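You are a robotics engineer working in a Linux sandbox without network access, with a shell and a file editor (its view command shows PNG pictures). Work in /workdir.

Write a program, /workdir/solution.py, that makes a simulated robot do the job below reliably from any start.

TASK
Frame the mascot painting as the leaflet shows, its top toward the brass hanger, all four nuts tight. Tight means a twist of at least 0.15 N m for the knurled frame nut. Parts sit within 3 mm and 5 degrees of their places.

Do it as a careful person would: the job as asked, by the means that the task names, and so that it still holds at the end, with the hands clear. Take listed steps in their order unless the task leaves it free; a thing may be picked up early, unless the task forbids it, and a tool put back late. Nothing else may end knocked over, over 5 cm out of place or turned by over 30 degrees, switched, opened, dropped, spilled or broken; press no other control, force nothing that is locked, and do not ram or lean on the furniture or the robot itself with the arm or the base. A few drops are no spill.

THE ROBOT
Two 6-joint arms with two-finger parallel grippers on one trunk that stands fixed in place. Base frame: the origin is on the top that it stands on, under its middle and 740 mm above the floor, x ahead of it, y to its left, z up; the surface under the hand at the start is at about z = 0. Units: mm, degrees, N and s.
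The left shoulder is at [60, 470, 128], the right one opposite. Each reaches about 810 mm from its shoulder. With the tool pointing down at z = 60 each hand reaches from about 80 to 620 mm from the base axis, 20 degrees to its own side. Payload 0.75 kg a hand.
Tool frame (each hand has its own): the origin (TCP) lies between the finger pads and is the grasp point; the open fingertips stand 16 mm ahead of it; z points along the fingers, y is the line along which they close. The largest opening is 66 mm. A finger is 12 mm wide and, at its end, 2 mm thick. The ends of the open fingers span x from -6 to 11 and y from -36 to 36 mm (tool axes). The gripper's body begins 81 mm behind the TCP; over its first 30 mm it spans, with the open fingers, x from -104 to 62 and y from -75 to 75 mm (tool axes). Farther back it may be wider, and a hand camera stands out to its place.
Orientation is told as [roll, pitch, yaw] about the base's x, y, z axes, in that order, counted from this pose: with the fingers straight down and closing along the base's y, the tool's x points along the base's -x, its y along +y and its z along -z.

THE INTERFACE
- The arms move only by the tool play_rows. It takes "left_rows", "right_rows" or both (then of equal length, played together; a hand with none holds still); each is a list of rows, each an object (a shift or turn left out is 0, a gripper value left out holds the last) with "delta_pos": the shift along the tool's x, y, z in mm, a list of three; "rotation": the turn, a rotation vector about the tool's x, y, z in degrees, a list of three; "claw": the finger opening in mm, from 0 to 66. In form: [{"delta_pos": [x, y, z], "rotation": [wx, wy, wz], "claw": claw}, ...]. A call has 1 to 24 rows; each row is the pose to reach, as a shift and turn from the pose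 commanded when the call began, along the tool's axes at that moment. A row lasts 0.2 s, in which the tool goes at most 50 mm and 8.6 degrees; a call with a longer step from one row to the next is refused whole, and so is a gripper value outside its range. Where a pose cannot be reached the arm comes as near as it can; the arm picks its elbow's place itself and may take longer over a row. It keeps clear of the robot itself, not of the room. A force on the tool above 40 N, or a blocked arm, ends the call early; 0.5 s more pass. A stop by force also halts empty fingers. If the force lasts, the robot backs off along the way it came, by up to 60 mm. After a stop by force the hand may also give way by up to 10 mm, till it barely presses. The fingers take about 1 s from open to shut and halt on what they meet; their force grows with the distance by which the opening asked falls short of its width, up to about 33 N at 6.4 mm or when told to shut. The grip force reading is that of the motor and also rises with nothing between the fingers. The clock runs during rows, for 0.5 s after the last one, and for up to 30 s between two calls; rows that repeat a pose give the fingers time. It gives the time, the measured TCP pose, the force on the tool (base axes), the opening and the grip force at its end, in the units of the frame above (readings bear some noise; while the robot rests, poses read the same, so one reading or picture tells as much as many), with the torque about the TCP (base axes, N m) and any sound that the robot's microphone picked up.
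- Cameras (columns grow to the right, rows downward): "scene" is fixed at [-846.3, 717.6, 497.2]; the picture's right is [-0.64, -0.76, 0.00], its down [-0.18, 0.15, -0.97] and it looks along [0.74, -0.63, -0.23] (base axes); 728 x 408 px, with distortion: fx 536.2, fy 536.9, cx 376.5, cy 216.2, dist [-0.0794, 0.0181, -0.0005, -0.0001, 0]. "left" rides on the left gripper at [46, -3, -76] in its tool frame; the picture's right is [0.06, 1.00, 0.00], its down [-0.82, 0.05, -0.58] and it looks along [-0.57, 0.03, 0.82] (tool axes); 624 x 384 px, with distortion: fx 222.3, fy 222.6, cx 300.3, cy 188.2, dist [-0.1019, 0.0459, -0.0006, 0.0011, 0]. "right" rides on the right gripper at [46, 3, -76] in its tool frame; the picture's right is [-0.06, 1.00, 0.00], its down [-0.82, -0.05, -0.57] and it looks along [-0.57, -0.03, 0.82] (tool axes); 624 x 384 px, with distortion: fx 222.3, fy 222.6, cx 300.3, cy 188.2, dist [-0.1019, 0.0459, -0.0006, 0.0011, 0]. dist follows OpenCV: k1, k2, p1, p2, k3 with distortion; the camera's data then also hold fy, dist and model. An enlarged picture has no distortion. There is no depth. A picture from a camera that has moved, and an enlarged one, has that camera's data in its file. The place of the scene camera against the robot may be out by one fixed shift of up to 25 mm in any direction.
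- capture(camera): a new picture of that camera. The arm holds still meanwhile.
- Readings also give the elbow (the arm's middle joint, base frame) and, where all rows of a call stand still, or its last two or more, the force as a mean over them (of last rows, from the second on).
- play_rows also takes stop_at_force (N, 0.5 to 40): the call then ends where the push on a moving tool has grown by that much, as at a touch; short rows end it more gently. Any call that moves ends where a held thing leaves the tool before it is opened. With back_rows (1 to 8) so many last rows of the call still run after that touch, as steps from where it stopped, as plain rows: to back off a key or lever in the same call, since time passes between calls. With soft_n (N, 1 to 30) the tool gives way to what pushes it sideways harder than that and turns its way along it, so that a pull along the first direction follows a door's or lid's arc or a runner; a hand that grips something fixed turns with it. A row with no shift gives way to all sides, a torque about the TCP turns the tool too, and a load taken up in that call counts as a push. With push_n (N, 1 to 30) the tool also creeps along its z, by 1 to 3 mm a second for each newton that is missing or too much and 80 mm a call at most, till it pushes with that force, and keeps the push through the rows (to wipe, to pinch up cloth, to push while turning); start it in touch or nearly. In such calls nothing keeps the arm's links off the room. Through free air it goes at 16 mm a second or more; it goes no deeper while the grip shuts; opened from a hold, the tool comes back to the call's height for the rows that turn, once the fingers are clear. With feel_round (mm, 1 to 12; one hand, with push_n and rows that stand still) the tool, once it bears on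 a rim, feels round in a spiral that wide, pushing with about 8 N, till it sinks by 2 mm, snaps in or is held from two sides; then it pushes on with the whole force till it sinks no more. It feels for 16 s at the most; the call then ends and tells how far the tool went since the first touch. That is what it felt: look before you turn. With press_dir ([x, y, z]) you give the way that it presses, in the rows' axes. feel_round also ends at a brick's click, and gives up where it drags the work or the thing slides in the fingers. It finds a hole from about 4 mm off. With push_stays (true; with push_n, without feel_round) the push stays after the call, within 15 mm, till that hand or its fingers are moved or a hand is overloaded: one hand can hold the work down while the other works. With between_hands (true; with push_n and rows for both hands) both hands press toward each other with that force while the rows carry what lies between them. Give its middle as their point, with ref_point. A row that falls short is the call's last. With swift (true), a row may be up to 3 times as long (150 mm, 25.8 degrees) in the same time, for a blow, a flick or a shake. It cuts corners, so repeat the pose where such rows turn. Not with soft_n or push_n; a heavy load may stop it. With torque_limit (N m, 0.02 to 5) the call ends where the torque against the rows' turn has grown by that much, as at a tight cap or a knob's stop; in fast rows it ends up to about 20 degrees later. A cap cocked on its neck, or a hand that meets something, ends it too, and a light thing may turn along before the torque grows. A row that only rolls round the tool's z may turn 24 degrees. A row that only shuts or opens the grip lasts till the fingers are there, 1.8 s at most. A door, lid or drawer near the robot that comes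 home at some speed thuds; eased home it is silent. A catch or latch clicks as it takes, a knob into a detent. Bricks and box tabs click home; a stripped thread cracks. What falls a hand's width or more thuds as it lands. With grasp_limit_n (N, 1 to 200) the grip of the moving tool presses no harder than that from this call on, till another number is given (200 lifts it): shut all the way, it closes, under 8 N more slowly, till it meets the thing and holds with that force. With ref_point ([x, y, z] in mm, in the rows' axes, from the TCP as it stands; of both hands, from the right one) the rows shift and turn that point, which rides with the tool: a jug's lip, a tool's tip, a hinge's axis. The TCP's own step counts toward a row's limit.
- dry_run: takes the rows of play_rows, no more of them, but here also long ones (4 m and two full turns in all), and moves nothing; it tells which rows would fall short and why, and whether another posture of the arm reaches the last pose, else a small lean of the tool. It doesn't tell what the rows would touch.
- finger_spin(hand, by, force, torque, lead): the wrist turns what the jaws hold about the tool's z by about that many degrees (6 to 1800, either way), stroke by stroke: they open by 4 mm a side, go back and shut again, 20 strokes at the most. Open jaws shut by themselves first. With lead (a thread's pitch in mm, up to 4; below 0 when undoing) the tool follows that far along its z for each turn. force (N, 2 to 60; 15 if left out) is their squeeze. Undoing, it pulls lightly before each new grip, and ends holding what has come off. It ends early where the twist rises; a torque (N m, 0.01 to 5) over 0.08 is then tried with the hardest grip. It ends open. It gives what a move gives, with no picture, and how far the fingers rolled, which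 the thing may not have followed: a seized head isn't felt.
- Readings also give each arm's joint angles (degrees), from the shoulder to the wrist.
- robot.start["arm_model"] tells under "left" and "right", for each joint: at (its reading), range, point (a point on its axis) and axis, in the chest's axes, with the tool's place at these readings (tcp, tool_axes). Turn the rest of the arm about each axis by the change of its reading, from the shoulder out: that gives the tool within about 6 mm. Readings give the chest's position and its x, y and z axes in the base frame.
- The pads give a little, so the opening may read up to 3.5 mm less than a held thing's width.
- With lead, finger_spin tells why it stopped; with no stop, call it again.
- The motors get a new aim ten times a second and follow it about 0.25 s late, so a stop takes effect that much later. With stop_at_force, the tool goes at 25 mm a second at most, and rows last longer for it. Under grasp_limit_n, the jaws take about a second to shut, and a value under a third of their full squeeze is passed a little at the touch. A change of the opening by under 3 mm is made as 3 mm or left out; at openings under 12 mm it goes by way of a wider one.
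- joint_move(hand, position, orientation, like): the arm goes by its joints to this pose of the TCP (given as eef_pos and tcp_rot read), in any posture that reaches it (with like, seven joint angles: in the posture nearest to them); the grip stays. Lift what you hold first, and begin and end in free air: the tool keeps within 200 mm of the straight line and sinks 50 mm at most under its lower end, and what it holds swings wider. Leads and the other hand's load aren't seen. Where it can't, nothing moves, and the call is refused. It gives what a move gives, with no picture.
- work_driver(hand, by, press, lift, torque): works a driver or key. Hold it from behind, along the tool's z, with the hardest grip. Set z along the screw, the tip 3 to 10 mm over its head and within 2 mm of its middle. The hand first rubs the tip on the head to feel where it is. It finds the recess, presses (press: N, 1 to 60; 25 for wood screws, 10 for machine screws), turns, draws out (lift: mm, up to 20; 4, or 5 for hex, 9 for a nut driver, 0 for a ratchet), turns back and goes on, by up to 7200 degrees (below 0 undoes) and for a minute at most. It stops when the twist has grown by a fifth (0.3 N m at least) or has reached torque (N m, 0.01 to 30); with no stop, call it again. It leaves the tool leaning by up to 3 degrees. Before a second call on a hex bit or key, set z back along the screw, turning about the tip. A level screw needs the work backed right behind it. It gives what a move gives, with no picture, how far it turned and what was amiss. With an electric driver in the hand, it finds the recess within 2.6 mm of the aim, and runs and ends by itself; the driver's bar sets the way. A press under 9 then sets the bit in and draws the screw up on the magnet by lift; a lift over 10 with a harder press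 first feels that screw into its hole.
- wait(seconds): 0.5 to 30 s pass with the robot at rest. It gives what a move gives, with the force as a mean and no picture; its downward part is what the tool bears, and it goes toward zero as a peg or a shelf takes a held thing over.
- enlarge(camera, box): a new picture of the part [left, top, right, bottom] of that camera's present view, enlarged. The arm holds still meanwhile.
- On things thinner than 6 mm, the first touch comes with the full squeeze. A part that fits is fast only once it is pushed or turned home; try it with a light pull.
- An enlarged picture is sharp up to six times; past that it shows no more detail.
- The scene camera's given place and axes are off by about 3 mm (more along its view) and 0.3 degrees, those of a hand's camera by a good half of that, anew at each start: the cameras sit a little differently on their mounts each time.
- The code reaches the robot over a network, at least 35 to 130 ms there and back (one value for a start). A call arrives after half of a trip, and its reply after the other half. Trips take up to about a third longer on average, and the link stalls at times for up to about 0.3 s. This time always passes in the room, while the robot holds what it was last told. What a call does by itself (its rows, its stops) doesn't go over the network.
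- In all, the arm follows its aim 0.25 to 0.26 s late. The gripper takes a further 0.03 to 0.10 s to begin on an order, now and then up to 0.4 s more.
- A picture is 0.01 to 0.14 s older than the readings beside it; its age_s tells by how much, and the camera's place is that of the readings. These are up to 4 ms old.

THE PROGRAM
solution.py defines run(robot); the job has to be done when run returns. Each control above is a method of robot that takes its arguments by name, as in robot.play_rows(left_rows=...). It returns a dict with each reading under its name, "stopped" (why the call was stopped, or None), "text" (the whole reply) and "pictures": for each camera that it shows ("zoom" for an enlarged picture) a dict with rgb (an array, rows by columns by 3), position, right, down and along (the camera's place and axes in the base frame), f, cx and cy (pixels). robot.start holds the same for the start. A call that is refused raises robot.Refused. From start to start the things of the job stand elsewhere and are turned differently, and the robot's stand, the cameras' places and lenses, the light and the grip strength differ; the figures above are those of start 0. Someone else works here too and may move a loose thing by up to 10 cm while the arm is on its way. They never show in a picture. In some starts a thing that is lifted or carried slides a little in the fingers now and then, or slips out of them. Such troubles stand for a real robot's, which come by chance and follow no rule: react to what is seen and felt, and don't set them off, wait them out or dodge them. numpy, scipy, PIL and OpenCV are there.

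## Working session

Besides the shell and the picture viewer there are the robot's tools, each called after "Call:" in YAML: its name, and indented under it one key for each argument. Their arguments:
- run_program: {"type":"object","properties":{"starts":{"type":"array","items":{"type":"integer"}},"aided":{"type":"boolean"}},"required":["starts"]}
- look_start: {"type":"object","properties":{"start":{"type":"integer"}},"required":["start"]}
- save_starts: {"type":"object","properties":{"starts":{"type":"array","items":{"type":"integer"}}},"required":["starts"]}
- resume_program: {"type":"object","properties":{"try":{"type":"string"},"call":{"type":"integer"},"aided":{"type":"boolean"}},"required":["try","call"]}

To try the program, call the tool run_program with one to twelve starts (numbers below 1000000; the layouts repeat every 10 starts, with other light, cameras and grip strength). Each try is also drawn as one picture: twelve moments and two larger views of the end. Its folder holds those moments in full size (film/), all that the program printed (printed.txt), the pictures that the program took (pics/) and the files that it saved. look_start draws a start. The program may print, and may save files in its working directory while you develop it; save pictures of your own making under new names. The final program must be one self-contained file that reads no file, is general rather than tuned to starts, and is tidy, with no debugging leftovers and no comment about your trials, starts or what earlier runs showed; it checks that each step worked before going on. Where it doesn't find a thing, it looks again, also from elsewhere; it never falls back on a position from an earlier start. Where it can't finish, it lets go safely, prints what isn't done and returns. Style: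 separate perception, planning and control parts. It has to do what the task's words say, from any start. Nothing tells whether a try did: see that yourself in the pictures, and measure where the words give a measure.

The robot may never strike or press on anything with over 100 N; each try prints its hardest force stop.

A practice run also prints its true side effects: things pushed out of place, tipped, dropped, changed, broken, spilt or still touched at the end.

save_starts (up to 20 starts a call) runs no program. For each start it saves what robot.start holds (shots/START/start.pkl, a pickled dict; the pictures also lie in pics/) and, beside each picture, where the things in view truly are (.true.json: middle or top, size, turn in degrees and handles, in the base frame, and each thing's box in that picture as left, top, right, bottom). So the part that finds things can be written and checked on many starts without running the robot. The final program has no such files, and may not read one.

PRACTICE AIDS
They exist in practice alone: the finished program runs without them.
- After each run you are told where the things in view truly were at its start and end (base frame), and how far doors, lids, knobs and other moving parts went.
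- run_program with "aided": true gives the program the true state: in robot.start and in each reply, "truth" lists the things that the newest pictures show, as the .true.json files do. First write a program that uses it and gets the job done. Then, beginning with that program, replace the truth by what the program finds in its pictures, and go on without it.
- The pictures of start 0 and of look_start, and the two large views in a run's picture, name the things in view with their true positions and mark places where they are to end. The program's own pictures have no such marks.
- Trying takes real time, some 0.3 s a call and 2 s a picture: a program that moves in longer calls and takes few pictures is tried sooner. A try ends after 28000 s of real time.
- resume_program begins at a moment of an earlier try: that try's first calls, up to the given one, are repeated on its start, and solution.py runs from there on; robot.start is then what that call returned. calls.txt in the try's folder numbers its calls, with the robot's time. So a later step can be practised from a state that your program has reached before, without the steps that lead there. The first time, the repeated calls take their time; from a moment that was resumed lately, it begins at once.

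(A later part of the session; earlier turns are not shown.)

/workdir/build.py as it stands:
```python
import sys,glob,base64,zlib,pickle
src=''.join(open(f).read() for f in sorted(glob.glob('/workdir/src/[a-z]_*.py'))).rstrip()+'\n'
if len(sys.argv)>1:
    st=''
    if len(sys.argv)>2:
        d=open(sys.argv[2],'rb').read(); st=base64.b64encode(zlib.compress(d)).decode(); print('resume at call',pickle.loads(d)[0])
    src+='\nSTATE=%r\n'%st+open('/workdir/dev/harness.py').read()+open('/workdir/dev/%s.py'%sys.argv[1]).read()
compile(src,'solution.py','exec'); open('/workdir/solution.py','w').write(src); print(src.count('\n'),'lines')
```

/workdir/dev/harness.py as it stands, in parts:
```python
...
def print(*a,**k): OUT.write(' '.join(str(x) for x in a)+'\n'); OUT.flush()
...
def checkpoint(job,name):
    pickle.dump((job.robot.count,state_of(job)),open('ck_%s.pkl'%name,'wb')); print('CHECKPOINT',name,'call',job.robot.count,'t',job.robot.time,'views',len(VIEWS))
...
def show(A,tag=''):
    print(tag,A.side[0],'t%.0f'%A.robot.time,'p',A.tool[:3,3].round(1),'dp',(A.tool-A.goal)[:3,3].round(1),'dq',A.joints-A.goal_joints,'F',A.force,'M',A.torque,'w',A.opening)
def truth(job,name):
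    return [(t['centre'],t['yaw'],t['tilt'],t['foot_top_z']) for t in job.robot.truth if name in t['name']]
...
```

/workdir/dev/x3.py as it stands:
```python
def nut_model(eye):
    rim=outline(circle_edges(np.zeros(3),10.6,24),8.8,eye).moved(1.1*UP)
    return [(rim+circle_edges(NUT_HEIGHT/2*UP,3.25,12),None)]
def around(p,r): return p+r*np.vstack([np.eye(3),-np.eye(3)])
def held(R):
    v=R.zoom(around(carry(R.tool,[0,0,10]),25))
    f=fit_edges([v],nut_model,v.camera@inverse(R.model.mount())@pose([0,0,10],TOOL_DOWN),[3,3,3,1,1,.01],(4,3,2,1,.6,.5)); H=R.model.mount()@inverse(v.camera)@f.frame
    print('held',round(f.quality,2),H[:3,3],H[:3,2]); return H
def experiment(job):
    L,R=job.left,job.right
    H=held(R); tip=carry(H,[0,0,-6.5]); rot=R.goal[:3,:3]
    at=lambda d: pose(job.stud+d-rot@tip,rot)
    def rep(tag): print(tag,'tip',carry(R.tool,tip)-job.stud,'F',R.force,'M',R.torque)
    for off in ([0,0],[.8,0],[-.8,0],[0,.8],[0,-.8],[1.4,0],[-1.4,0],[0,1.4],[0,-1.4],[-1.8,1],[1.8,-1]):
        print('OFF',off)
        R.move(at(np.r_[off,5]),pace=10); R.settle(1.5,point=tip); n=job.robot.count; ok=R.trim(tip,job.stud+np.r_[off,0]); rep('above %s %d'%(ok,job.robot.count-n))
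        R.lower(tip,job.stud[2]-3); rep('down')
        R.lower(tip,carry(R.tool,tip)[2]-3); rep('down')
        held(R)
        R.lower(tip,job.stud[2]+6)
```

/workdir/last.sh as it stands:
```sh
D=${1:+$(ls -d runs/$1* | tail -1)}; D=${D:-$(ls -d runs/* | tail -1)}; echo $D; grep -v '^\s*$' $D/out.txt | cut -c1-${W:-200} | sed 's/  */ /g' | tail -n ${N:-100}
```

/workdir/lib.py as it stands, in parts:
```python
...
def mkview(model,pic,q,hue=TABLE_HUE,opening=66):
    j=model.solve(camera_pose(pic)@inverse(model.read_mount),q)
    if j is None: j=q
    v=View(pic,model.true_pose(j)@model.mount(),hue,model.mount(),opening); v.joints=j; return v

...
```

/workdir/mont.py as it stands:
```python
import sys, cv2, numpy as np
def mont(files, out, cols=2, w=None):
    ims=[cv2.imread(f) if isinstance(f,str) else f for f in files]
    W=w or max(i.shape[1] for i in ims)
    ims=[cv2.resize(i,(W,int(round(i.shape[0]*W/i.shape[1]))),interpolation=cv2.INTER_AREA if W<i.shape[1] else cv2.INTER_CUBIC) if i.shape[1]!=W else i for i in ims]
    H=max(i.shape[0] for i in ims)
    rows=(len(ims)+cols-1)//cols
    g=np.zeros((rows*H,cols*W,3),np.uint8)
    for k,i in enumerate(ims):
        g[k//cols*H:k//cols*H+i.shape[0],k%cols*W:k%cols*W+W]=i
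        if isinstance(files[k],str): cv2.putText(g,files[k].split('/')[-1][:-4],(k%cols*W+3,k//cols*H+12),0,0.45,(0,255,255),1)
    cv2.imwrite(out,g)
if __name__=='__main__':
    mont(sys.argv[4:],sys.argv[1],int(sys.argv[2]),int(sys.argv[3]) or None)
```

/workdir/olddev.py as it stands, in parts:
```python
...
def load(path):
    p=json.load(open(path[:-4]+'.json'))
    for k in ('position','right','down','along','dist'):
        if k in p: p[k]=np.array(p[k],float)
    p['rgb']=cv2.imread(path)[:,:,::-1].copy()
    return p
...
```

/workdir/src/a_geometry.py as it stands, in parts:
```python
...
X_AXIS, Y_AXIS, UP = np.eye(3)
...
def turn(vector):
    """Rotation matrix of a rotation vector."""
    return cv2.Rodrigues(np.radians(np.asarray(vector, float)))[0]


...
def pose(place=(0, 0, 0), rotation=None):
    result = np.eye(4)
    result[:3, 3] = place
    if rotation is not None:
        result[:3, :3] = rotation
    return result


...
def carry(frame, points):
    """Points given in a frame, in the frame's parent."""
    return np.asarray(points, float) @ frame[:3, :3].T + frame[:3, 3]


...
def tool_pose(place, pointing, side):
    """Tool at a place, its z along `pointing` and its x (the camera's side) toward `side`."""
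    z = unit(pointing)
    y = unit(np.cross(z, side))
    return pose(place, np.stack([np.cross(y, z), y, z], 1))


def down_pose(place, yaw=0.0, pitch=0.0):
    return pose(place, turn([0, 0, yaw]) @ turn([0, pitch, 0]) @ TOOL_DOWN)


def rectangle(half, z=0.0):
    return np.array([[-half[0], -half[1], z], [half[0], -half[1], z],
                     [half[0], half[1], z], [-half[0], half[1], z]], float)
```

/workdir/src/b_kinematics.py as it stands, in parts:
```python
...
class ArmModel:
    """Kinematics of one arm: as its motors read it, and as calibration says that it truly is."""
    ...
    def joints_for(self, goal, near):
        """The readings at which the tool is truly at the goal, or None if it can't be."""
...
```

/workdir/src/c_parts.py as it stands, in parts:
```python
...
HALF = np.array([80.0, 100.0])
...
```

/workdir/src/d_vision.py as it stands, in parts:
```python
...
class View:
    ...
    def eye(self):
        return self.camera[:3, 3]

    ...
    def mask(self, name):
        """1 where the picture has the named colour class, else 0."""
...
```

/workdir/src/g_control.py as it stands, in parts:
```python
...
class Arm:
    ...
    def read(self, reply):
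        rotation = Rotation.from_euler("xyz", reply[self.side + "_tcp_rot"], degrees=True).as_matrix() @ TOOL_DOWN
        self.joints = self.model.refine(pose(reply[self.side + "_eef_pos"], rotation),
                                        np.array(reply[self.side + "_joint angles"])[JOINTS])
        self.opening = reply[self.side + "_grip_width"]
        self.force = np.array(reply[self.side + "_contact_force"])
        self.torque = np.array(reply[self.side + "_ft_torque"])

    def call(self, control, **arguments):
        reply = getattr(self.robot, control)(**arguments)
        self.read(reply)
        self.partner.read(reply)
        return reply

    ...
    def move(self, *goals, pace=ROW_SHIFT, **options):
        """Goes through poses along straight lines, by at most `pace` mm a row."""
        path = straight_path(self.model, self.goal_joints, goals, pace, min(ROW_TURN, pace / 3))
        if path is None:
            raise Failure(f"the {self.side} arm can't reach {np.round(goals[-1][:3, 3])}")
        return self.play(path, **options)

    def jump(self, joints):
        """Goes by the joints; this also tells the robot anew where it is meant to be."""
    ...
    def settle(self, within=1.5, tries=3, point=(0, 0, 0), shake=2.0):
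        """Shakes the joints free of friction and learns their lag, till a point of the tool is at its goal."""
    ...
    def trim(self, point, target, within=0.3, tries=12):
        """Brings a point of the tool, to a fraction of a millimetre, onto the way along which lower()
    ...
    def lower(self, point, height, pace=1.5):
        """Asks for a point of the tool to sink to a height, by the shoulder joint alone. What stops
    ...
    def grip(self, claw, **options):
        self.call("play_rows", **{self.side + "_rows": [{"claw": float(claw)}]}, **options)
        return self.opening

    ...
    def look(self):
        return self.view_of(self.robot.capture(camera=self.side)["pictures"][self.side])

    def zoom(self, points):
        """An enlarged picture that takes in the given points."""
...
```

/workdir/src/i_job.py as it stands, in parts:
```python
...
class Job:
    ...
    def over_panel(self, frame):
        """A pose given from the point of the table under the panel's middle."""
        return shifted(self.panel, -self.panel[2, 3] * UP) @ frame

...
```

```bash
cd /workdir && sh last.sh | sed 's/ M .*//' | paste -sd' ' | sed 's/OFF/\nOFF/g'
```

```text
runs/013_start9 held 1.0 [ 0.26 -0.01 10.5 ] [ 0. -0. -1.] 
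OFF [0, 0] above True 2 tip [0.09 0.67 5.39] F [ 0.9 0.7 -0.8] down tip [ 0.16 -0.14 -0.4 ] F [-2.2 -3.3 4.4] down tip [ 0.26 -0.04 -0.4 ] F [-0.6 -4.2 7.4] held 1.0 [ 0.22 -0.01 10.51] [ 0.01 -0. -1. ] 
OFF [0.8, 0] above False 12 tip [-0.09 0.71 6.03] F [-1.6 -0.9 -0.9] down tip [-0.78 0.08 -0.88] F [ 0. -1.1 5.3] down tip [-0.63 0.52 -2.69] F [-0.5 -2.1 6.9] held 1.0 [ 0.55 0.09 10.65] [ 0.02 -0. -1. ] 
OFF [-0.8, 0] above True 2 tip [-0.45 0.25 4.82] F [ 0. -0.5 -3.2] down tip [-0.41 -0.39 -2.18] F [ 0.1 -3.2 -1. ] down tip [-0.52 -0.42 -2.29] F [-2.7 -6. 4.3] held 1.0 [ 0.56 0.01 11.04] [ 0.02 -0.01 -1. ] 
OFF [0, 0.8] above False 12 tip [0.26 1.44 5.91] F [-1.7 -2.4 -2.4] down tip [ 0.65 0.57 -1.79] F [-1.6 -4.4 0.3] down tip [ 0.81 0.48 -2.3 ] F [-3.6 -4.9 2.9] held 1.0 [ 0.64 -0.01 11.14] [ 0.03 -0.01 -1. ] 
OFF [0, -0.8] above True 10 tip [ 0.55 -0.32 5.42] F [-0.3 1.3 -2.7] down tip [ 0.32 -0.55 0.12] F [-1. -3.3 1.3] down tip [ 0.49 -0.59 -0.98] F [-0.9 -2.5 0. ] held 1.0 [ 0.63 -0. 11.42] [ 0.02 -0. -1. ] 
OFF [1.4, 0] above True 1 tip [1.73 0.27 5.7 ] F [ 1.5 0.6 -1.8] down tip [ 2.75 -0.4 -0.08] F [-0.7 -1.7 -0.3] down tip [ 2.71 -0.67 -1.68] F [-1.5 -2.7 -0.7] held 1.0 [ 0.66 -0. 11.57] [ 0.01 -0. -1. ] 
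OFF [-1.4, 0] above True 4 tip [-0.97 0.78 5.6 ] F [ 0.8 1.6 -1.6] down tip [-0.71 0.84 -0.4 ] F [ 0.1 -1.9 0.9] down tip [-0.85 0.61 -1.5 ] F [-2.8 -6. 2.1] held 0.96 [ 0.82 0.02 11.55] [ 0.02 -0.01 -1. ] 
OFF [0, 1.4] above True 2 tip [0.46 1.71 4.38] F [-0.4 -2. -3.5] down tip [ 0.62 0.8 -1.52] F [-2.6 -5.5 3. ] down tip [ 0.71 0.87 -1.52] F [-2.9 -5.6 4.5] held 1.0 [ 0.72 0.02 11.83] [ 0.02 -0. -1. ] 
OFF [0, -1.4] above True 4 tip [ 0.29 -0.84 5.3 ] F [ 0. -0.1 -2.7] down tip [ 0.22 -1.34 -1.01] F [-1.3 -2.7 0.4] down tip [ 0.2 -1.37 -1.31] F [-3.1 -5.6 2.7] held 1.0 [ 0.75 0.01 11.99] [ 0.02 -0. -1. ] 
OFF [-1.8, 1] above True 4 tip [-1.38 1.32 6. ] F [ 1. 1.3 -2.5] down tip [-1.44 -0.19 -1. ] F [-1.6 -3.8 -0.1] down tip [-1.34 -0.19 -1.1 ] F [-2.8 -5. 1.9] held 1.0 [ 0.83 -0. 12. ] [ 0.02 -0. -1. ] 
OFF [1.8, -1] above True 11 tip [ 1.86 -0.48 4.52] F [-0.4 0.8 -3.7] down tip [ 2.42 -1.35 -0.89] F [-1.2 -3.3 2. ] down tip [ 2.42 -1.35 -0.89] F [-1.7 -2.3 4.7] held 1.0 [ 0.71 0.02 12.52] [ 0.01 -0. -1. ] END t 308.3 calls 204 views 12 cpu 1
```

```bash
cd /workdir && python3 - <<'E'
s=open('/workdir/dev/x3.py').read()
s=s[:s.index('    for off in')]+'''    L.move(job.over_panel(down_pose([40,100,280],-90))); L.move(job.over_panel(down_pose([60,40,150],-90,-50))); L.settle()
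    for d,ax in ((3,1),(3,0),(2.4,1),(-2.4,0),(-1.9,1),(1.9,0),(1.5,1),(-1.5,0),(1.1,1),(.7,0),(0,0)):
        off=d*rot[:2,ax]; print('OFF',d,ax,off)
        R.move(at(np.r_[off,5]),pace=10); R.settle(1.5,point=tip); n=job.robot.count; ok=R.trim(tip,job.stud+np.r_[off,0]); rep('above %s %d'%(ok,job.robot.count-n))
        R.lower(tip,job.stud[2]-2.5); rep('down')
        held(R); L.zoom(around(job.stud,16))
        R.lower(tip,job.stud[2]+8); rep('up'); L.zoom(around(job.stud,16)); t=truth(job,'panel'); print(t)
        if t and t[0][0][2]>61.5: break
    R.lower(tip,job.stud[2]-2.5); rep('down'); print(R.joints)
    checkpoint(job,'on')
    for k in range(3):
        r=R.call('finger_spin',hand='right',by=360,lead=1.0,torque=.2); print('OFF',r['text'].replace('\\n',' ')[:400],{k:v for k,v in r.items() if k[:4] not in('left','righ','ches','text')},R.joints); rep('spun'); L.zoom(around(job.stud,16)); print(truth(job,'nut'),truth(job,'panel'))
'''
open('/workdir/dev/x3.py','w').write(s)
E
python3 build.py x3 runs/010_start9/ck_nut.pkl
```

```text
resume at call 65
920 lines
```

Call:
resume_program:
  try: "010_start9"
  call: 65
  aided: true

```text
start 9: the program ran to its end; ended at 313 s after 39 calls; force stops 0; side effects: none; picture: runs/014_start9/film.png
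truly, at the start (base frame, mm): mascot painting middle [189.0, 135.0, 86.0], turned -19.0 degrees; cream window mount middle [221.0, 226.0, 86.0], turned -19.0 degrees; clear acrylic pane middle [205.0, 180.0, 86.0], turned -19.0 degrees; red picture frame middle [193.0, -262.0, 6.0], turned -73.0 degrees; knurled frame nut middle [21.0, -136.0, 7.0], turned -84.0 degrees; knurled frame nut middle [-20.0, -219.0, 7.0], turned -76.0 degrees; knurled frame nut middle [-6.0, -345.0, 7.0], turned -96.0 degrees; knurled frame nut middle [45.0, -305.0, 7.0], turned -74.0 degrees; frame back panel middle [174.0, -50.0, 61.0], turned -90.0 degrees; leaflet middle [494.0, -48.0, 133.0], turned -92.0 degrees; slotted sheet stand middle [204.0, 179.0, 13.0], turned -109.0 degrees
truly, at the end (base frame, mm): mascot painting middle [189.0, 135.0, 86.0], turned -19.0 degrees; cream window mount middle [221.0, 226.0, 86.0], turned -19.0 degrees; clear acrylic pane middle [205.0, 180.0, 86.0], turned -19.0 degrees; red picture frame middle [193.0, -262.0, 6.0], turned -73.0 degrees; knurled frame nut middle [21.0, -136.0, 7.0], turned -84.0 degrees; knurled frame nut middle [-20.0, -219.0, 7.0], turned -76.0 degrees; knurled frame nut middle [-6.0, -345.0, 7.0], turned -96.0 degrees; knurled frame nut middle [228.0, -134.0, 83.0], turned -107.0 degrees; frame back panel middle [173.0, -50.0, 61.0], turned -88.0 degrees; slotted sheet stand middle [204.0, 179.0, 13.0], turned -109.0 degrees; leaflet middle [494.0, -48.0, 133.0], turned -92.0 degrees
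```

```bash
cd /workdir && W=900 sh last.sh | sed 's/ M .*//' | paste -sd' ' | sed 's/OFF/\nOFF/g'; python3 mont.py pics/m.png 5 260 $(ls runs/014*/pics/*.png | grep -v /000_ | tail -15)
```

```text
runs/014_start9 held 1.0 [ 0.26 -0.01 10.51] [ 0. -0. -1.] 
OFF 3 1 [-2.59 1.51] above True 0 tip [-2.46 1.8 5.19] F [1. 1.2 0.1] down tip [-2.81 1.83 -0.42] F [-0.9 -3.3 5.4] held 0.96 [ 0.21 -0. 10.55] [ 0.01 -0. -1. ] up tip [-2.45 2.72 7.57] F [ 1. 2.8 -3. ] [([174.0, -50.0, 61.0], -90.0, 0, [40.0, 81.0])] 
OFF 3 0 [-1.51 -2.59] above False 12 tip [-1.88 -1.48 4.04] F [1.1 1.7 0.3] down tip [-1.81 -1.3 -2.07] F [ 0.1 -0.1 0. ] held 0.96 [-0.4 -0.02 11.12] [ 0.01 0. -1. ] up tip [-0.9 -0.8 6.64] F [ 2.8 4.7 -4. ] [([174.0, -52.0, 65.0], -89.0, 3, [40.0, 91.0])] down tip [-0.94 -0.56 -2.88] F [-0.9 -1.1 1.7] [ 62.52 7.85 105.78 2.66 67.03 8.67] CHECKPOINT on call 98 t 138.7 views 7 
OFF time_s: 179.7 left_eef_pos: [221.2, -10.3, 157.3] left_tcp_rot: [-1.1, -50.8, -88.8] left_contact_force: [0.6, -0.1, -0.1] left_mean force: [0.0, -0.21, 0.07] left_ft_torque: [0.03, 0.02, 0.02] left_grip_width: 66.0 left_finger_force: 0.0 left_joint angles: [63.5, 7.0, 0.0, 109.7, 53.9, 25.5, -67.9] left_elbow: [102.9, 384.0, 418.0] right_eef_pos: [226.9, -137.3, 94.9] right_tcp_rot: [-2.9, 1.7, - {'stopped': 'it turns too hard, or the strokes slip, at about 0.17 N m', 'time_s': 179.7, 'fingers rolled': 279.0, 'strokes': 6, 'truth': [{'name': 'mascot painting', 'centre': [189.0, 135.0, 86.0], 'size': [200.0, 160.0, 3.0], 'yaw': -19.0, 'tilt': 89, 'foot_top_z': [6.0, 166.0]}, {'name': 'cream window mount', 'centre': [221.0, 226.0, 86.0], 'size': [200.0, 160.0, 2.0], 'yaw': -19.0, 'tilt': 89, 'foot_top_z': [6.0, 166.0]}, {'name': 'clear acrylic pane', 'centre': [205.0, 180.0, 86.0], 's spun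 tip [ 1.07 -2.35 -5.25] F [-0.8 -0.1 -0.4] [([21.0, -136.0, 7.0], -84.0, 0, [0.0, 13.0]), ([-20.0, -219.0, 7.0], -76.0, 0, [0.0, 13.0]), ([-6.0, -345.0, 7.0], -96.0, 0, [0.0, 13.0]), ([228.0, -135.0, 84.0], -34.0, 0, [77.0, 90.0])] [([173.0, -51.0, 61.0], -88.0, 0, [40.0, 81.0])] 
OFF time_s: 250.4 left_eef_pos: [221.2, -10.2, 157.6] left_tcp_rot: [-1.1, -50.8, -88.9] left_contact_force: [-0.2, 0.7, -0.1] left_mean force: [0.2, -0.04, -0.05] left_ft_torque: [0.0, 0.02, -0.05] left_grip_width: 66.0 left_finger_force: 0.1 left_joint angles: [63.5, 7.0, 0.0, 109.7, 53.9, 25.5, -67.9] left_elbow: [103.1, 384.1, 419.0] right_eef_pos: [226.4, -134.5, 78.7] right_tcp_rot: [-3.2, 1.5, {'stopped': None, 'time_s': 250.4, 'fingers rolled': 360.0, 'strokes': 5, 'truth': [{'name': 'mascot painting', 'centre': [189.0, 135.0, 86.0], 'size': [200.0, 160.0, 3.0], 'yaw': -19.0, 'tilt': 89, 'foot_top_z': [6.0, 166.0]}, {'name': 'cream window mount', 'centre': [221.0, 226.0, 86.0], 'size': [200.0, 160.0, 2.0], 'yaw': -19.0, 'tilt': 89, 'foot_top_z': [6.0, 166.0]}, {'name': 'clear acrylic pane', 'centre': [205.0, 180.0, 86.0], 'size': [200.0, 160.0, 3.0], 'yaw': -19.0, 'tilt': 89, 'f spun tip [ 0.34 0.55 -21.46] F [-0.6 -0.3 -0.4] [([21.0, -136.0, 7.0], -84.0, 0, [0.0, 13.0]), ([-20.0, -219.0, 7.0], -76.0, 0, [0.0, 13.0]), ([-6.0, -345.0, 7.0], -96.0, 0, [0.0, 13.0]), ([229.0, -135.0, 83.0], -5.0, 0, [77.0, 90.0])] [([174.0, -51.0, 61.0], -88.0, 0, [40.0, 81.0])] 
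OFF time_s: 312.4 left_eef_pos: [221.3, -10.2, 157.6] left_tcp_rot: [-1.1, -50.8, -88.9] left_contact_force: [0.0, 1.0, -0.4] left_mean force: [-0.27, -0.18, 0.06] left_ft_torque: [0.0, 0.0, 0.01] left_grip_width: 66.0 left_finger_force: 0.1 left_joint angles: [63.5, 7.0, 0.0, 109.7, 53.9, 25.5, -67.9] left_elbow: [103.1, 384.1, 419.0] right_eef_pos: [225.3, -135.9, 70.5] right_tcp_rot: [-3.2, 2.1, -7 {'stopped': None, 'time_s': 312.4, 'fingers rolled': 108.0, 'strokes': 2, 'truth': [{'name': 'mascot painting', 'centre': [189.0, 135.0, 86.0], 'size': [200.0, 160.0, 3.0], 'yaw': -19.0, 'tilt': 89, 'foot_top_z': [6.0, 166.0]}, {'name': 'cream window mount', 'centre': [221.0, 226.0, 86.0], 'size': [200.0, 160.0, 2.0], 'yaw': -19.0, 'tilt': 89, 'foot_top_z': [6.0, 166.0]}, {'name': 'clear acrylic pane', 'centre': [205.0, 180.0, 86.0], 'size': [200.0, 160.0, 3.0], 'yaw': -19.0, 'tilt': 89, 'f spun tip [ -1. -0.92 -29.66] F [0.4 1.7 0.8] [([21.0, -136.0, 7.0], -84.0, 0, [0.0, 13.0]), ([-20.0, -219.0, 7.0], -76.0, 0, [0.0, 13.0]), ([-6.0, -345.0, 7.0], -96.0, 0, [0.0, 13.0]), ([228.0, -134.0, 83.0], -107.0, 0, [76.0, 89.0])] [([173.0, -50.0, 61.0], -88.0, 0, [40.0, 81.0])] END t 312.4 calls 104 views 10 cpu 1
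```

View /workdir/pics/m.png

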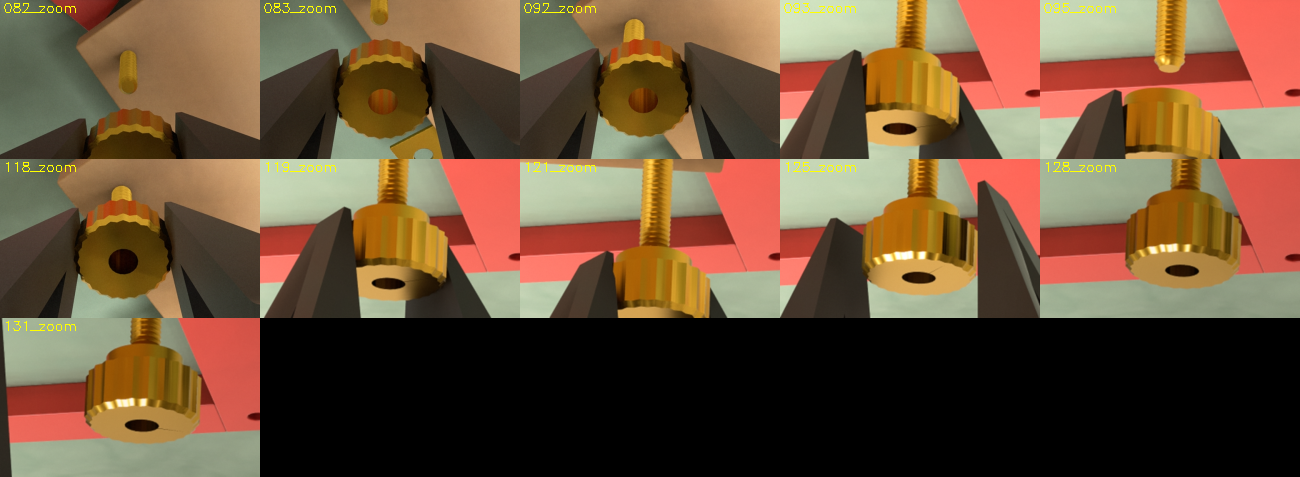

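```bash
cd /workdir && cat > dev/x5.py <<'E'
def around(p,r): return p+r*np.vstack([np.eye(3),-np.eye(3)])
TOP_GRIP=tool_pose([72,0,0],-X_AXIS,Y_AXIS); SIDE_GRIP=tool_pose([0,-98,0],Y_AXIS,-X_AXIS)
MEETING=tool_pose([200,0,290],-X_AXIS,[0,1,1])
def back(T,d): return T@pose([0,0,-d])
def experiment(job):
    L,R=job.left,job.right
    L.move(down_pose([180,180,300],-19)); L.look(); L.zoom(around(np.array([204,179,60]),110))
    S=tool_pose([207,179,86],turn([0,0,-19])@-Y_AXIS,UP); G=S@TOP_GRIP
    L.move(back(G,60)); L.settle(); L.look(); L.zoom(carry(S,[[80,-100,0],[80,60,0]]))
    L.grip(30); L.move(G,pace=15); L.settle(); L.grip(0); show(L); L.look()
    L.move(back(G,35),pace=6); L.move(back(G,185)); H=MEETING@TOP_GRIP; L.move(H); L.settle(); L.look()
    G=MEETING@SIDE_GRIP
    R.jump(R.model.joints_for(back(G,60),[60,-20,80,20,60,0])); R.settle(); R.look(); R.zoom(carry(MEETING,[[80,-100,0],[-50,-100,0]]))
    R.grip(30); R.move(G,pace=15); R.settle(); R.look(); R.grip(0); show(R); L.grip(30); L.move(back(H,70)); 
    L.move(job.over_panel(down_pose([10,230,330],-90)),claw=66)
    lay=lambda z: job.over_panel(pose([0,86,z],turn([-5,0,0]))@pose([0,-86,1.5]))
    R.move(lay(200)@SIDE_GRIP,lay(110)@SIDE_GRIP); R.settle(); show(R); print(R.joints)
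    L.move(job.over_panel(down_pose([0,25,230],-90))); L.settle()
    for z in (110,88):
        R.move(lay(z)@SIDE_GRIP); R.settle(); L.look(); print(truth(job,'pane'),lay(z)[:3,3])
        L.zoom(carry(lay(z),rectangle(HALF+15))); L.zoom(carry(lay(z),[[-95,86,0],[95,86,0]])); L.zoom(carry(lay(z),[[-95,-86,0],[95,-86,0]]))
    R.look()
    checkpoint(job,'pane')
E
python3 build.py x5 runs/009_start9/ck_cal.pkl
```

```text
resume at call 42
918 lines
```

Call:
resume_program:
  try: "009_start9"
  call: 42
  aided: true

```text
start 9: the program ran to its end; ended at 126 s after 53 calls; force stops 0; side effects: pf pane is still touched; picture: runs/015_start9/film.png
truly, at the start (base frame, mm): mascot painting middle [189.0, 135.0, 86.0], turned -19.0 degrees; cream window mount middle [221.0, 226.0, 86.0], turned -19.0 degrees; clear acrylic pane middle [205.0, 180.0, 86.0], turned -19.0 degrees; red picture frame middle [193.0, -262.0, 6.0], turned -73.0 degrees; knurled frame nut middle [21.0, -136.0, 7.0], turned -84.0 degrees; knurled frame nut middle [-20.0, -219.0, 7.0], turned -76.0 degrees; knurled frame nut middle [-6.0, -345.0, 7.0], turned -96.0 degrees; knurled frame nut middle [45.0, -305.0, 7.0], turned -74.0 degrees; frame back panel middle [174.0, -50.0, 61.0], turned -90.0 degrees; leaflet middle [494.0, -48.0, 133.0], turned -92.0 degrees; slotted sheet stand middle [204.0, 179.0, 13.0], turned -109.0 degrees
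truly, at the end (base frame, mm): mascot painting middle [187.0, 131.0, 86.0], turned -17.0 degrees; cream window mount middle [217.0, 226.0, 86.0], turned -17.0 degrees; clear acrylic pane middle [161.0, -34.0, 93.0], turned -104.0 degrees; red picture frame middle [193.0, -262.0, 6.0], turned -73.0 degrees; knurled frame nut middle [21.0, -136.0, 7.0], turned -84.0 degrees; knurled frame nut middle [-20.0, -219.0, 7.0], turned -76.0 degrees; knurled frame nut middle [-6.0, -345.0, 7.0], turned -96.0 degrees; knurled frame nut middle [45.0, -305.0, 7.0], turned -74.0 degrees; frame back panel middle [174.0, -50.0, 61.0], turned -90.0 degrees; slotted sheet stand middle [202.0, 177.0, 13.0], turned -107.0 degrees; leaflet middle [494.0, -48.0, 133.0], turned -92.0 degrees
```

```bash
cd /workdir && sh last.sh; python3 mont.py pics/m.png 3 480 $(ls runs/015*/pics/*.png | grep -v /000_ | tail -18 | head -9); python3 mont.py pics/m2.png 2 624 $(ls runs/015*/pics/*.png | tail -4)
```

```text
runs/015_start9
 l t69 p [206.7 178.1 158. ] dp [-0.3 -0.9 0. ] dq [ 0.02 -0.02 0.02 0.18 -0.22 -0.12] F [-0.9 -0.3 -0.2] M [-0.02 -0.07 0.04] w 2.7
 r t94 p [199. -70.1 359.2] dp [-1. -0.8 -0.1] dq [-0.1 0.03 -0.12 0.32 0.56 -0.17] F [0.2 1.1 0.7] M [-0.09 -0.01 -0.03] w 2.4
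 r t110 p [ 162.9 -149.1 128.4] dp [ 1. -0.8 0.9] dq [-0.2 -0.24 0.1 0.05 -0.01 0.12] F [ 0.5 -1.2 -0.4] M [-0.16 0.05 0.01] w 2.4
[ 50.01 -0.55 160.36 139.87 70.93 -72.06]
[([161.0, -35.0, 112.0], -104.0, 9, [94.0, 131.0]), ([174.0, -50.0, 61.0], -90.0, 0, [40.0, 81.0])] [162.25 -50.73 118.99]
[([161.0, -34.0, 93.0], -104.0, 8, [76.0, 111.0]), ([174.0, -50.0, 61.0], -90.0, 0, [40.0, 81.0])] [162.25 -50.73 96.99]
CHECKPOINT pane call 95 t 125.7 views 18
END t 125.7 calls 95 views 18 cpu 1
```

View /workdir/pics/m.png

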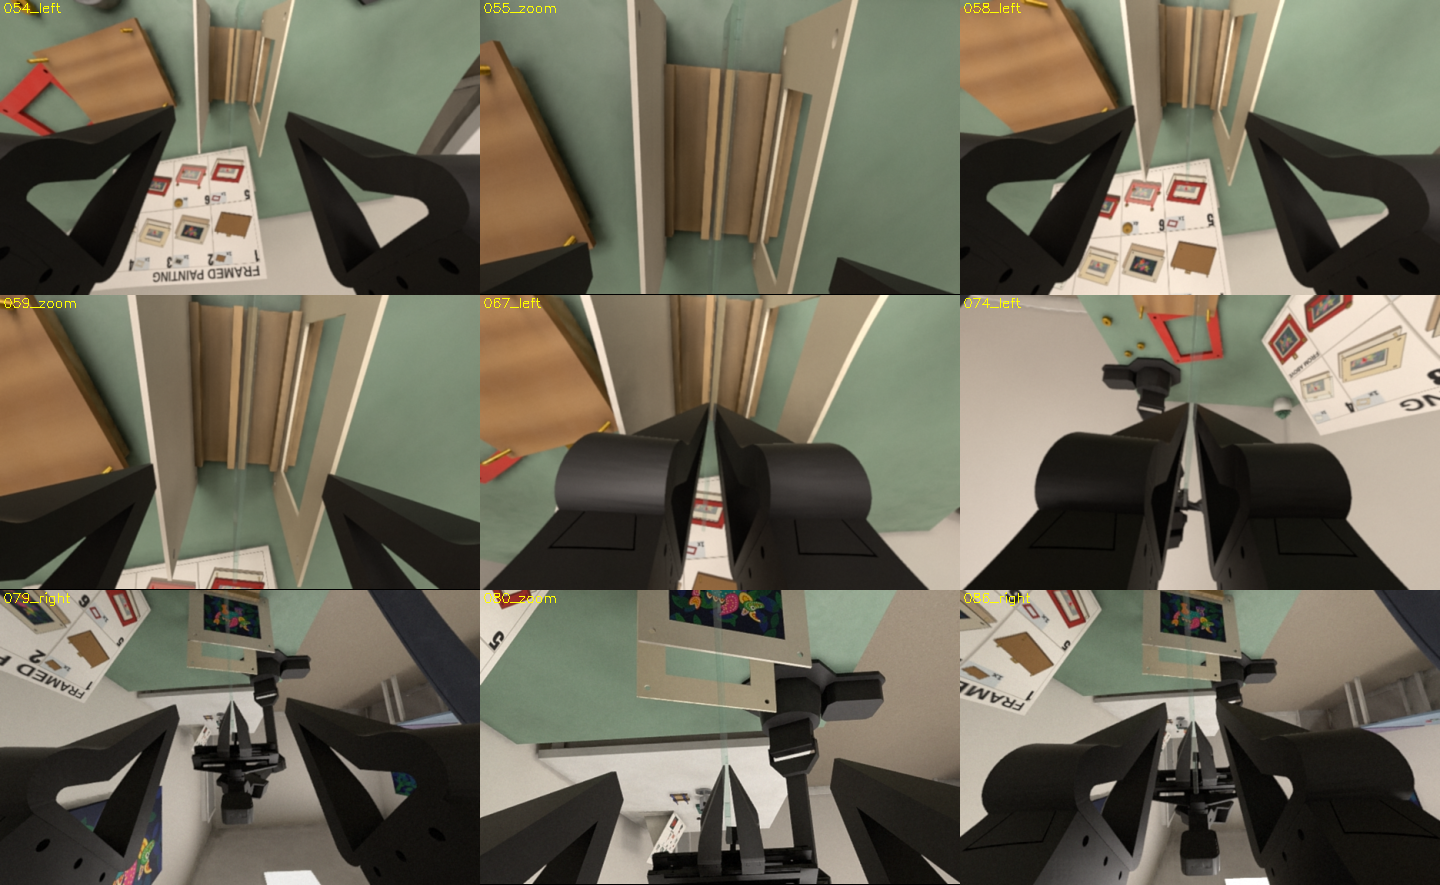

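View /workdir/pics/m2.png

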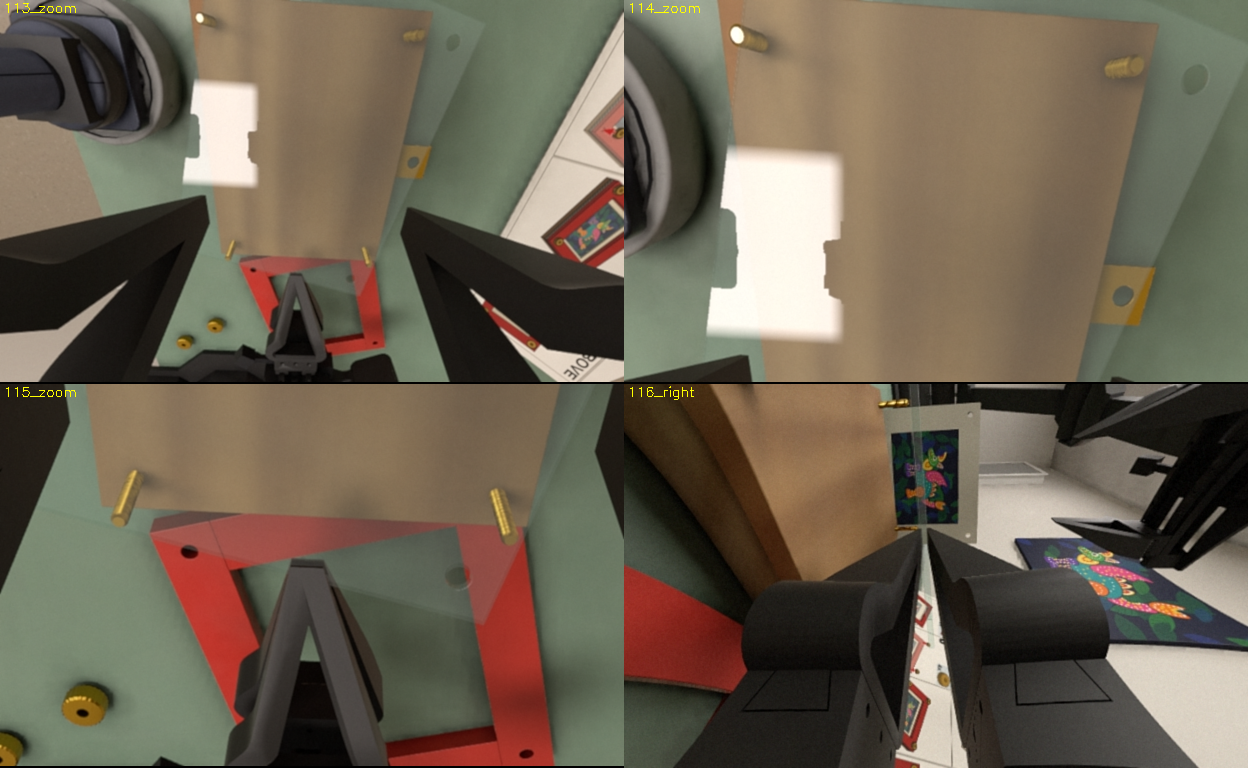

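```bash
cd /workdir && cat > t5.py <<'E'
exec(open('lib.py').read())
st,log,V=pickle.load(open('runs/015_start9/log.pkl','rb'))
last=None
for i,(n,kw,r) in enumerate(log):
    t=[(t['name'][:5],t['centre'],t['yaw'],t['tilt'],t['foot_top_z']) for t in r.get('truth',[]) if 'clear' in t['name'] or 'stand' in t['name']]
    if t!=last and t: print(i+43,n,t,r.get('left_contact_force'))
    last=t or last
E
python3 t5.py; grep -c . runs/015_start9/calls.txt; ls runs/015_start9/film
```

```text
43 play_rows [('clear', [205.0, 180.0, 86.0], -19.0, 89, [6.0, 166.0]), ('slott', [204.0, 179.0, 13.0], -109.0, 0, [0.0, 26.0])] [-1.5, 3.5, -3.3]
54 play_rows [('clear', [204.0, 179.0, 86.0], -19.0, 90, [6.0, 166.0]), ('slott', [204.0, 179.0, 13.0], -109.0, 0, [0.0, 26.0])] [-0.9, -0.3, -0.2]
56 play_rows [('clear', [201.0, 182.0, 115.0], -19.0, 90, [33.0, 196.0]), ('slott', [204.0, 179.0, 13.0], -109.0, 0, [0.0, 26.0])] [-0.3, -0.9, -4.1]
57 play_rows [('clear', [201.0, 184.0, 267.0], -19.0, 90, [187.0, 348.0]), ('slott', [204.0, 179.0, 13.0], -109.0, 0, [0.0, 26.0])] [-1.4, 5.0, -5.7]
58 play_rows [('clear', [195.0, 13.0, 283.0], -90.0, 90, [163.0, 404.0]), ('slott', [202.0, 177.0, 13.0], -107.0, 0, [0.0, 26.0])] [-0.8, -2.1, 2.5]
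59 play_rows [('clear', [198.0, 13.0, 278.0], -90.0, 90, [158.0, 398.0]), ('slott', [202.0, 177.0, 13.0], -107.0, 0, [0.0, 26.0])] [2.2, -2.7, 1.0]
60 play_rows [('clear', [196.0, 13.0, 280.0], -90.0, 90, [160.0, 399.0]), ('slott', [202.0, 177.0, 13.0], -107.0, 0, [0.0, 26.0])] [-0.6, -0.2, -2.4]
62 joint_move [('clear', [196.0, 13.0, 280.0], -90.0, 90, [160.0, 400.0]), ('slott', [202.0, 177.0, 13.0], -107.0, 0, [0.0, 26.0])] [-1.9, 0.7, -2.1]
63 play_rows [('clear', [197.0, 12.0, 280.0], -90.0, 90, [160.0, 400.0]), ('slott', [202.0, 177.0, 13.0], -107.0, 0, [0.0, 26.0])] [-0.2, 0.5, -0.5]
64 play_rows [('clear', [197.0, 12.0, 281.0], -90.0, 90, [161.0, 401.0]), ('slott', [202.0, 177.0, 13.0], -107.0, 0, [0.0, 26.0])] [0.1, -0.2, -1.1]
73 play_rows [('clear', [196.0, 12.0, 281.0], -90.0, 90, [160.0, 401.0]), ('slott', [202.0, 177.0, 13.0], -107.0, 0, [0.0, 26.0])] [-0.6, -0.5, -3.3]
74 play_rows [('clear', [196.0, 12.0, 280.0], -90.0, 90, [160.0, 401.0]), ('slott', [202.0, 177.0, 13.0], -107.0, 0, [0.0, 26.0])] [-0.2, 2.7, -1.4]
75 play_rows [('clear', [163.0, -35.0, 115.0], -104.0, 8, [97.0, 133.0]), ('slott', [202.0, 177.0, 13.0], -107.0, 0, [0.0, 26.0])] [-0.3, 0.6, -0.4]
76 play_rows [('clear', [161.0, -36.0, 110.0], -104.0, 9, [92.0, 129.0]), ('slott', [202.0, 177.0, 13.0], -107.0, 0, [0.0, 26.0])] [0.6, 1.3, -0.2]
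77 play_rows [('clear', [159.0, -35.0, 112.0], -104.0, 9, [93.0, 131.0]), ('slott', [202.0, 177.0, 13.0], -107.0, 0, [0.0, 26.0])] [0.2, 1.4, 0.0]
78 play_rows [('clear', [162.0, -35.0, 115.0], -104.0, 8, [97.0, 133.0]), ('slott', [202.0, 177.0, 13.0], -107.0, 0, [0.0, 26.0])] [0.6, 0.2, -0.9]
83 play_rows [('clear', [162.0, -34.0, 115.0], -104.0, 8, [97.0, 133.0]), ('slott', [202.0, 177.0, 13.0], -107.0, 0, [0.0, 26.0])] [-0.8, 0.6, -0.7]
84 play_rows [('clear', [161.0, -35.0, 112.0], -104.0, 9, [94.0, 131.0]), ('slott', [202.0, 177.0, 13.0], -107.0, 0, [0.0, 26.0])] [0.1, 0.2, -0.2]
89 play_rows [('clear', [160.0, -34.0, 96.0], -104.0, 8, [78.0, 114.0]), ('slott', [202.0, 177.0, 13.0], -107.0, 0, [0.0, 26.0])] [-1.4, -0.2, -0.5]
90 play_rows [('clear', [161.0, -34.0, 93.0], -104.0, 8, [76.0, 111.0]), ('slott', [202.0, 177.0, 13.0], -107.0, 0, [0.0, 26.0])] [-1.8, 3.0, -2.3]
95
00_50s.png
01_56s.png
02_62s.png
03_76s.png
04_82s.png
05_88s.png
06_93s.png
07_98s.png
08_105s.png
09_119s.png
10_126s.png
11_126s.png
```

View /workdir/runs/015_start9/film.png

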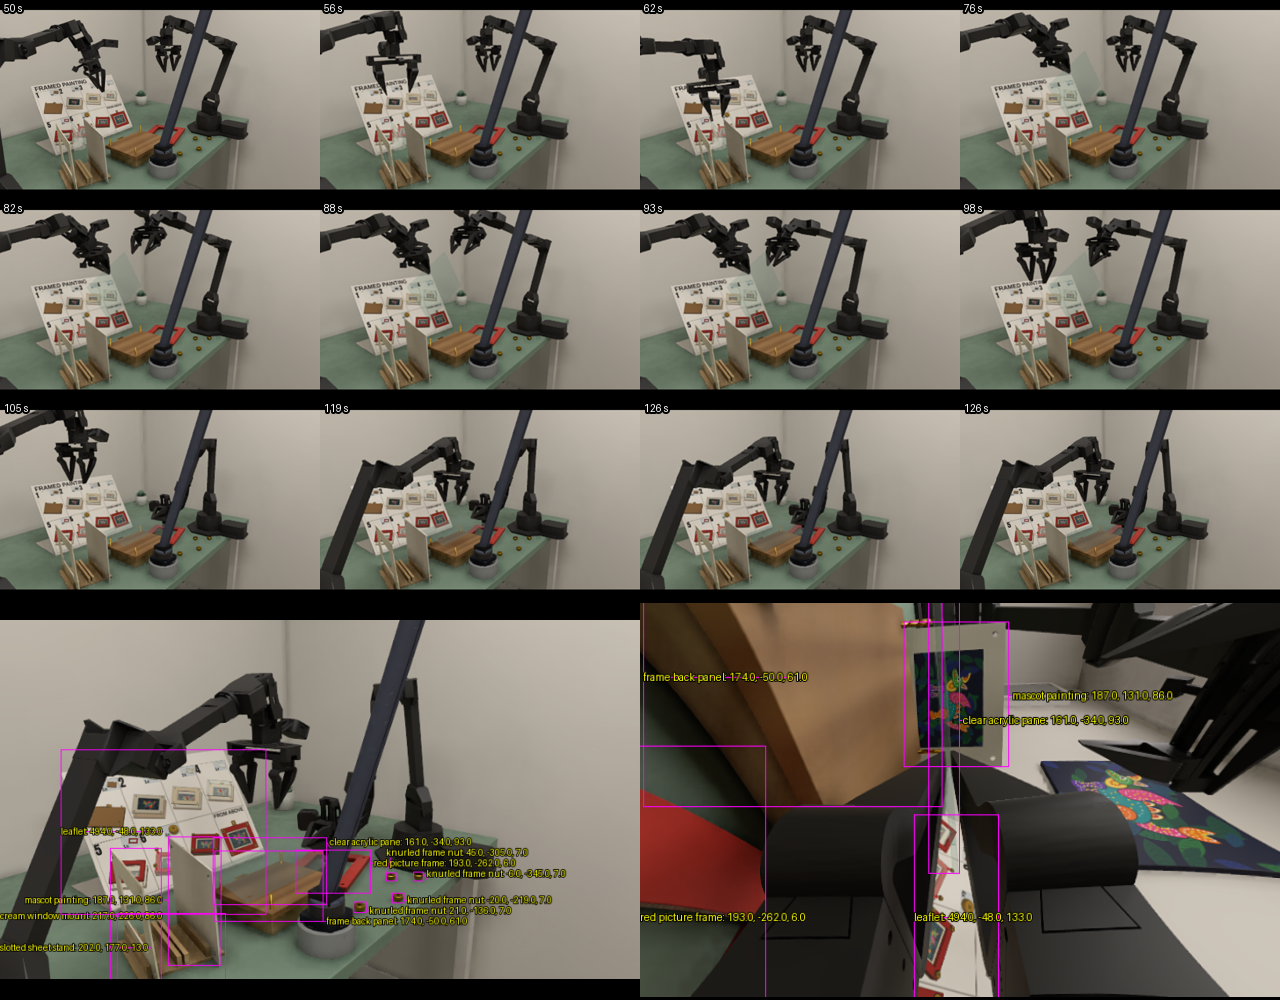

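```bash
cd /workdir && cat >> lib.py <<'E'
def dataset(s):
    st,log,truth=pickle.load(open(f'/workdir/runs/008_start{s}/log.pkl','rb')); caps=[e for e in log if e[0]=='cap']
    _,err,P,hue=pickle.load(open('/workdir/cal10.pkl','rb'))[s]
    M={k:ArmModel(st,k) for k in ('left','right')}
    for k in M: M[k].errors=err[k]
    return (lambda i: mkview(M[caps[i][1]],caps[i][4],caps[i][3],hue[caps[i][1]])),P,M
def masks(v):
    im=np.zeros(v.rgb.shape,np.uint8)+np.uint8([90,0,90])
    for n,c in (('table',(0,120,0)),('dark',(0,0,0)),('pale',(255,255,255)),('wood',(60,140,200)),('red',(0,0,255)),('brass',(0,255,255))): im[v.mask(n)>0]=c
    return im
E
cat > t5.py <<'E'
exec(open('lib.py').read())
ims=[]
for s in range(10):
    V,P,M=dataset(s); v=V(9); ims+=[v.rgb[20:260,170:490,::-1].clip(0,255).astype(np.uint8),masks(v)[20:260,170:490]]
mont(ims,'pics/m.png',4)
E
python3 t5.py
```

```text
(no output)
```

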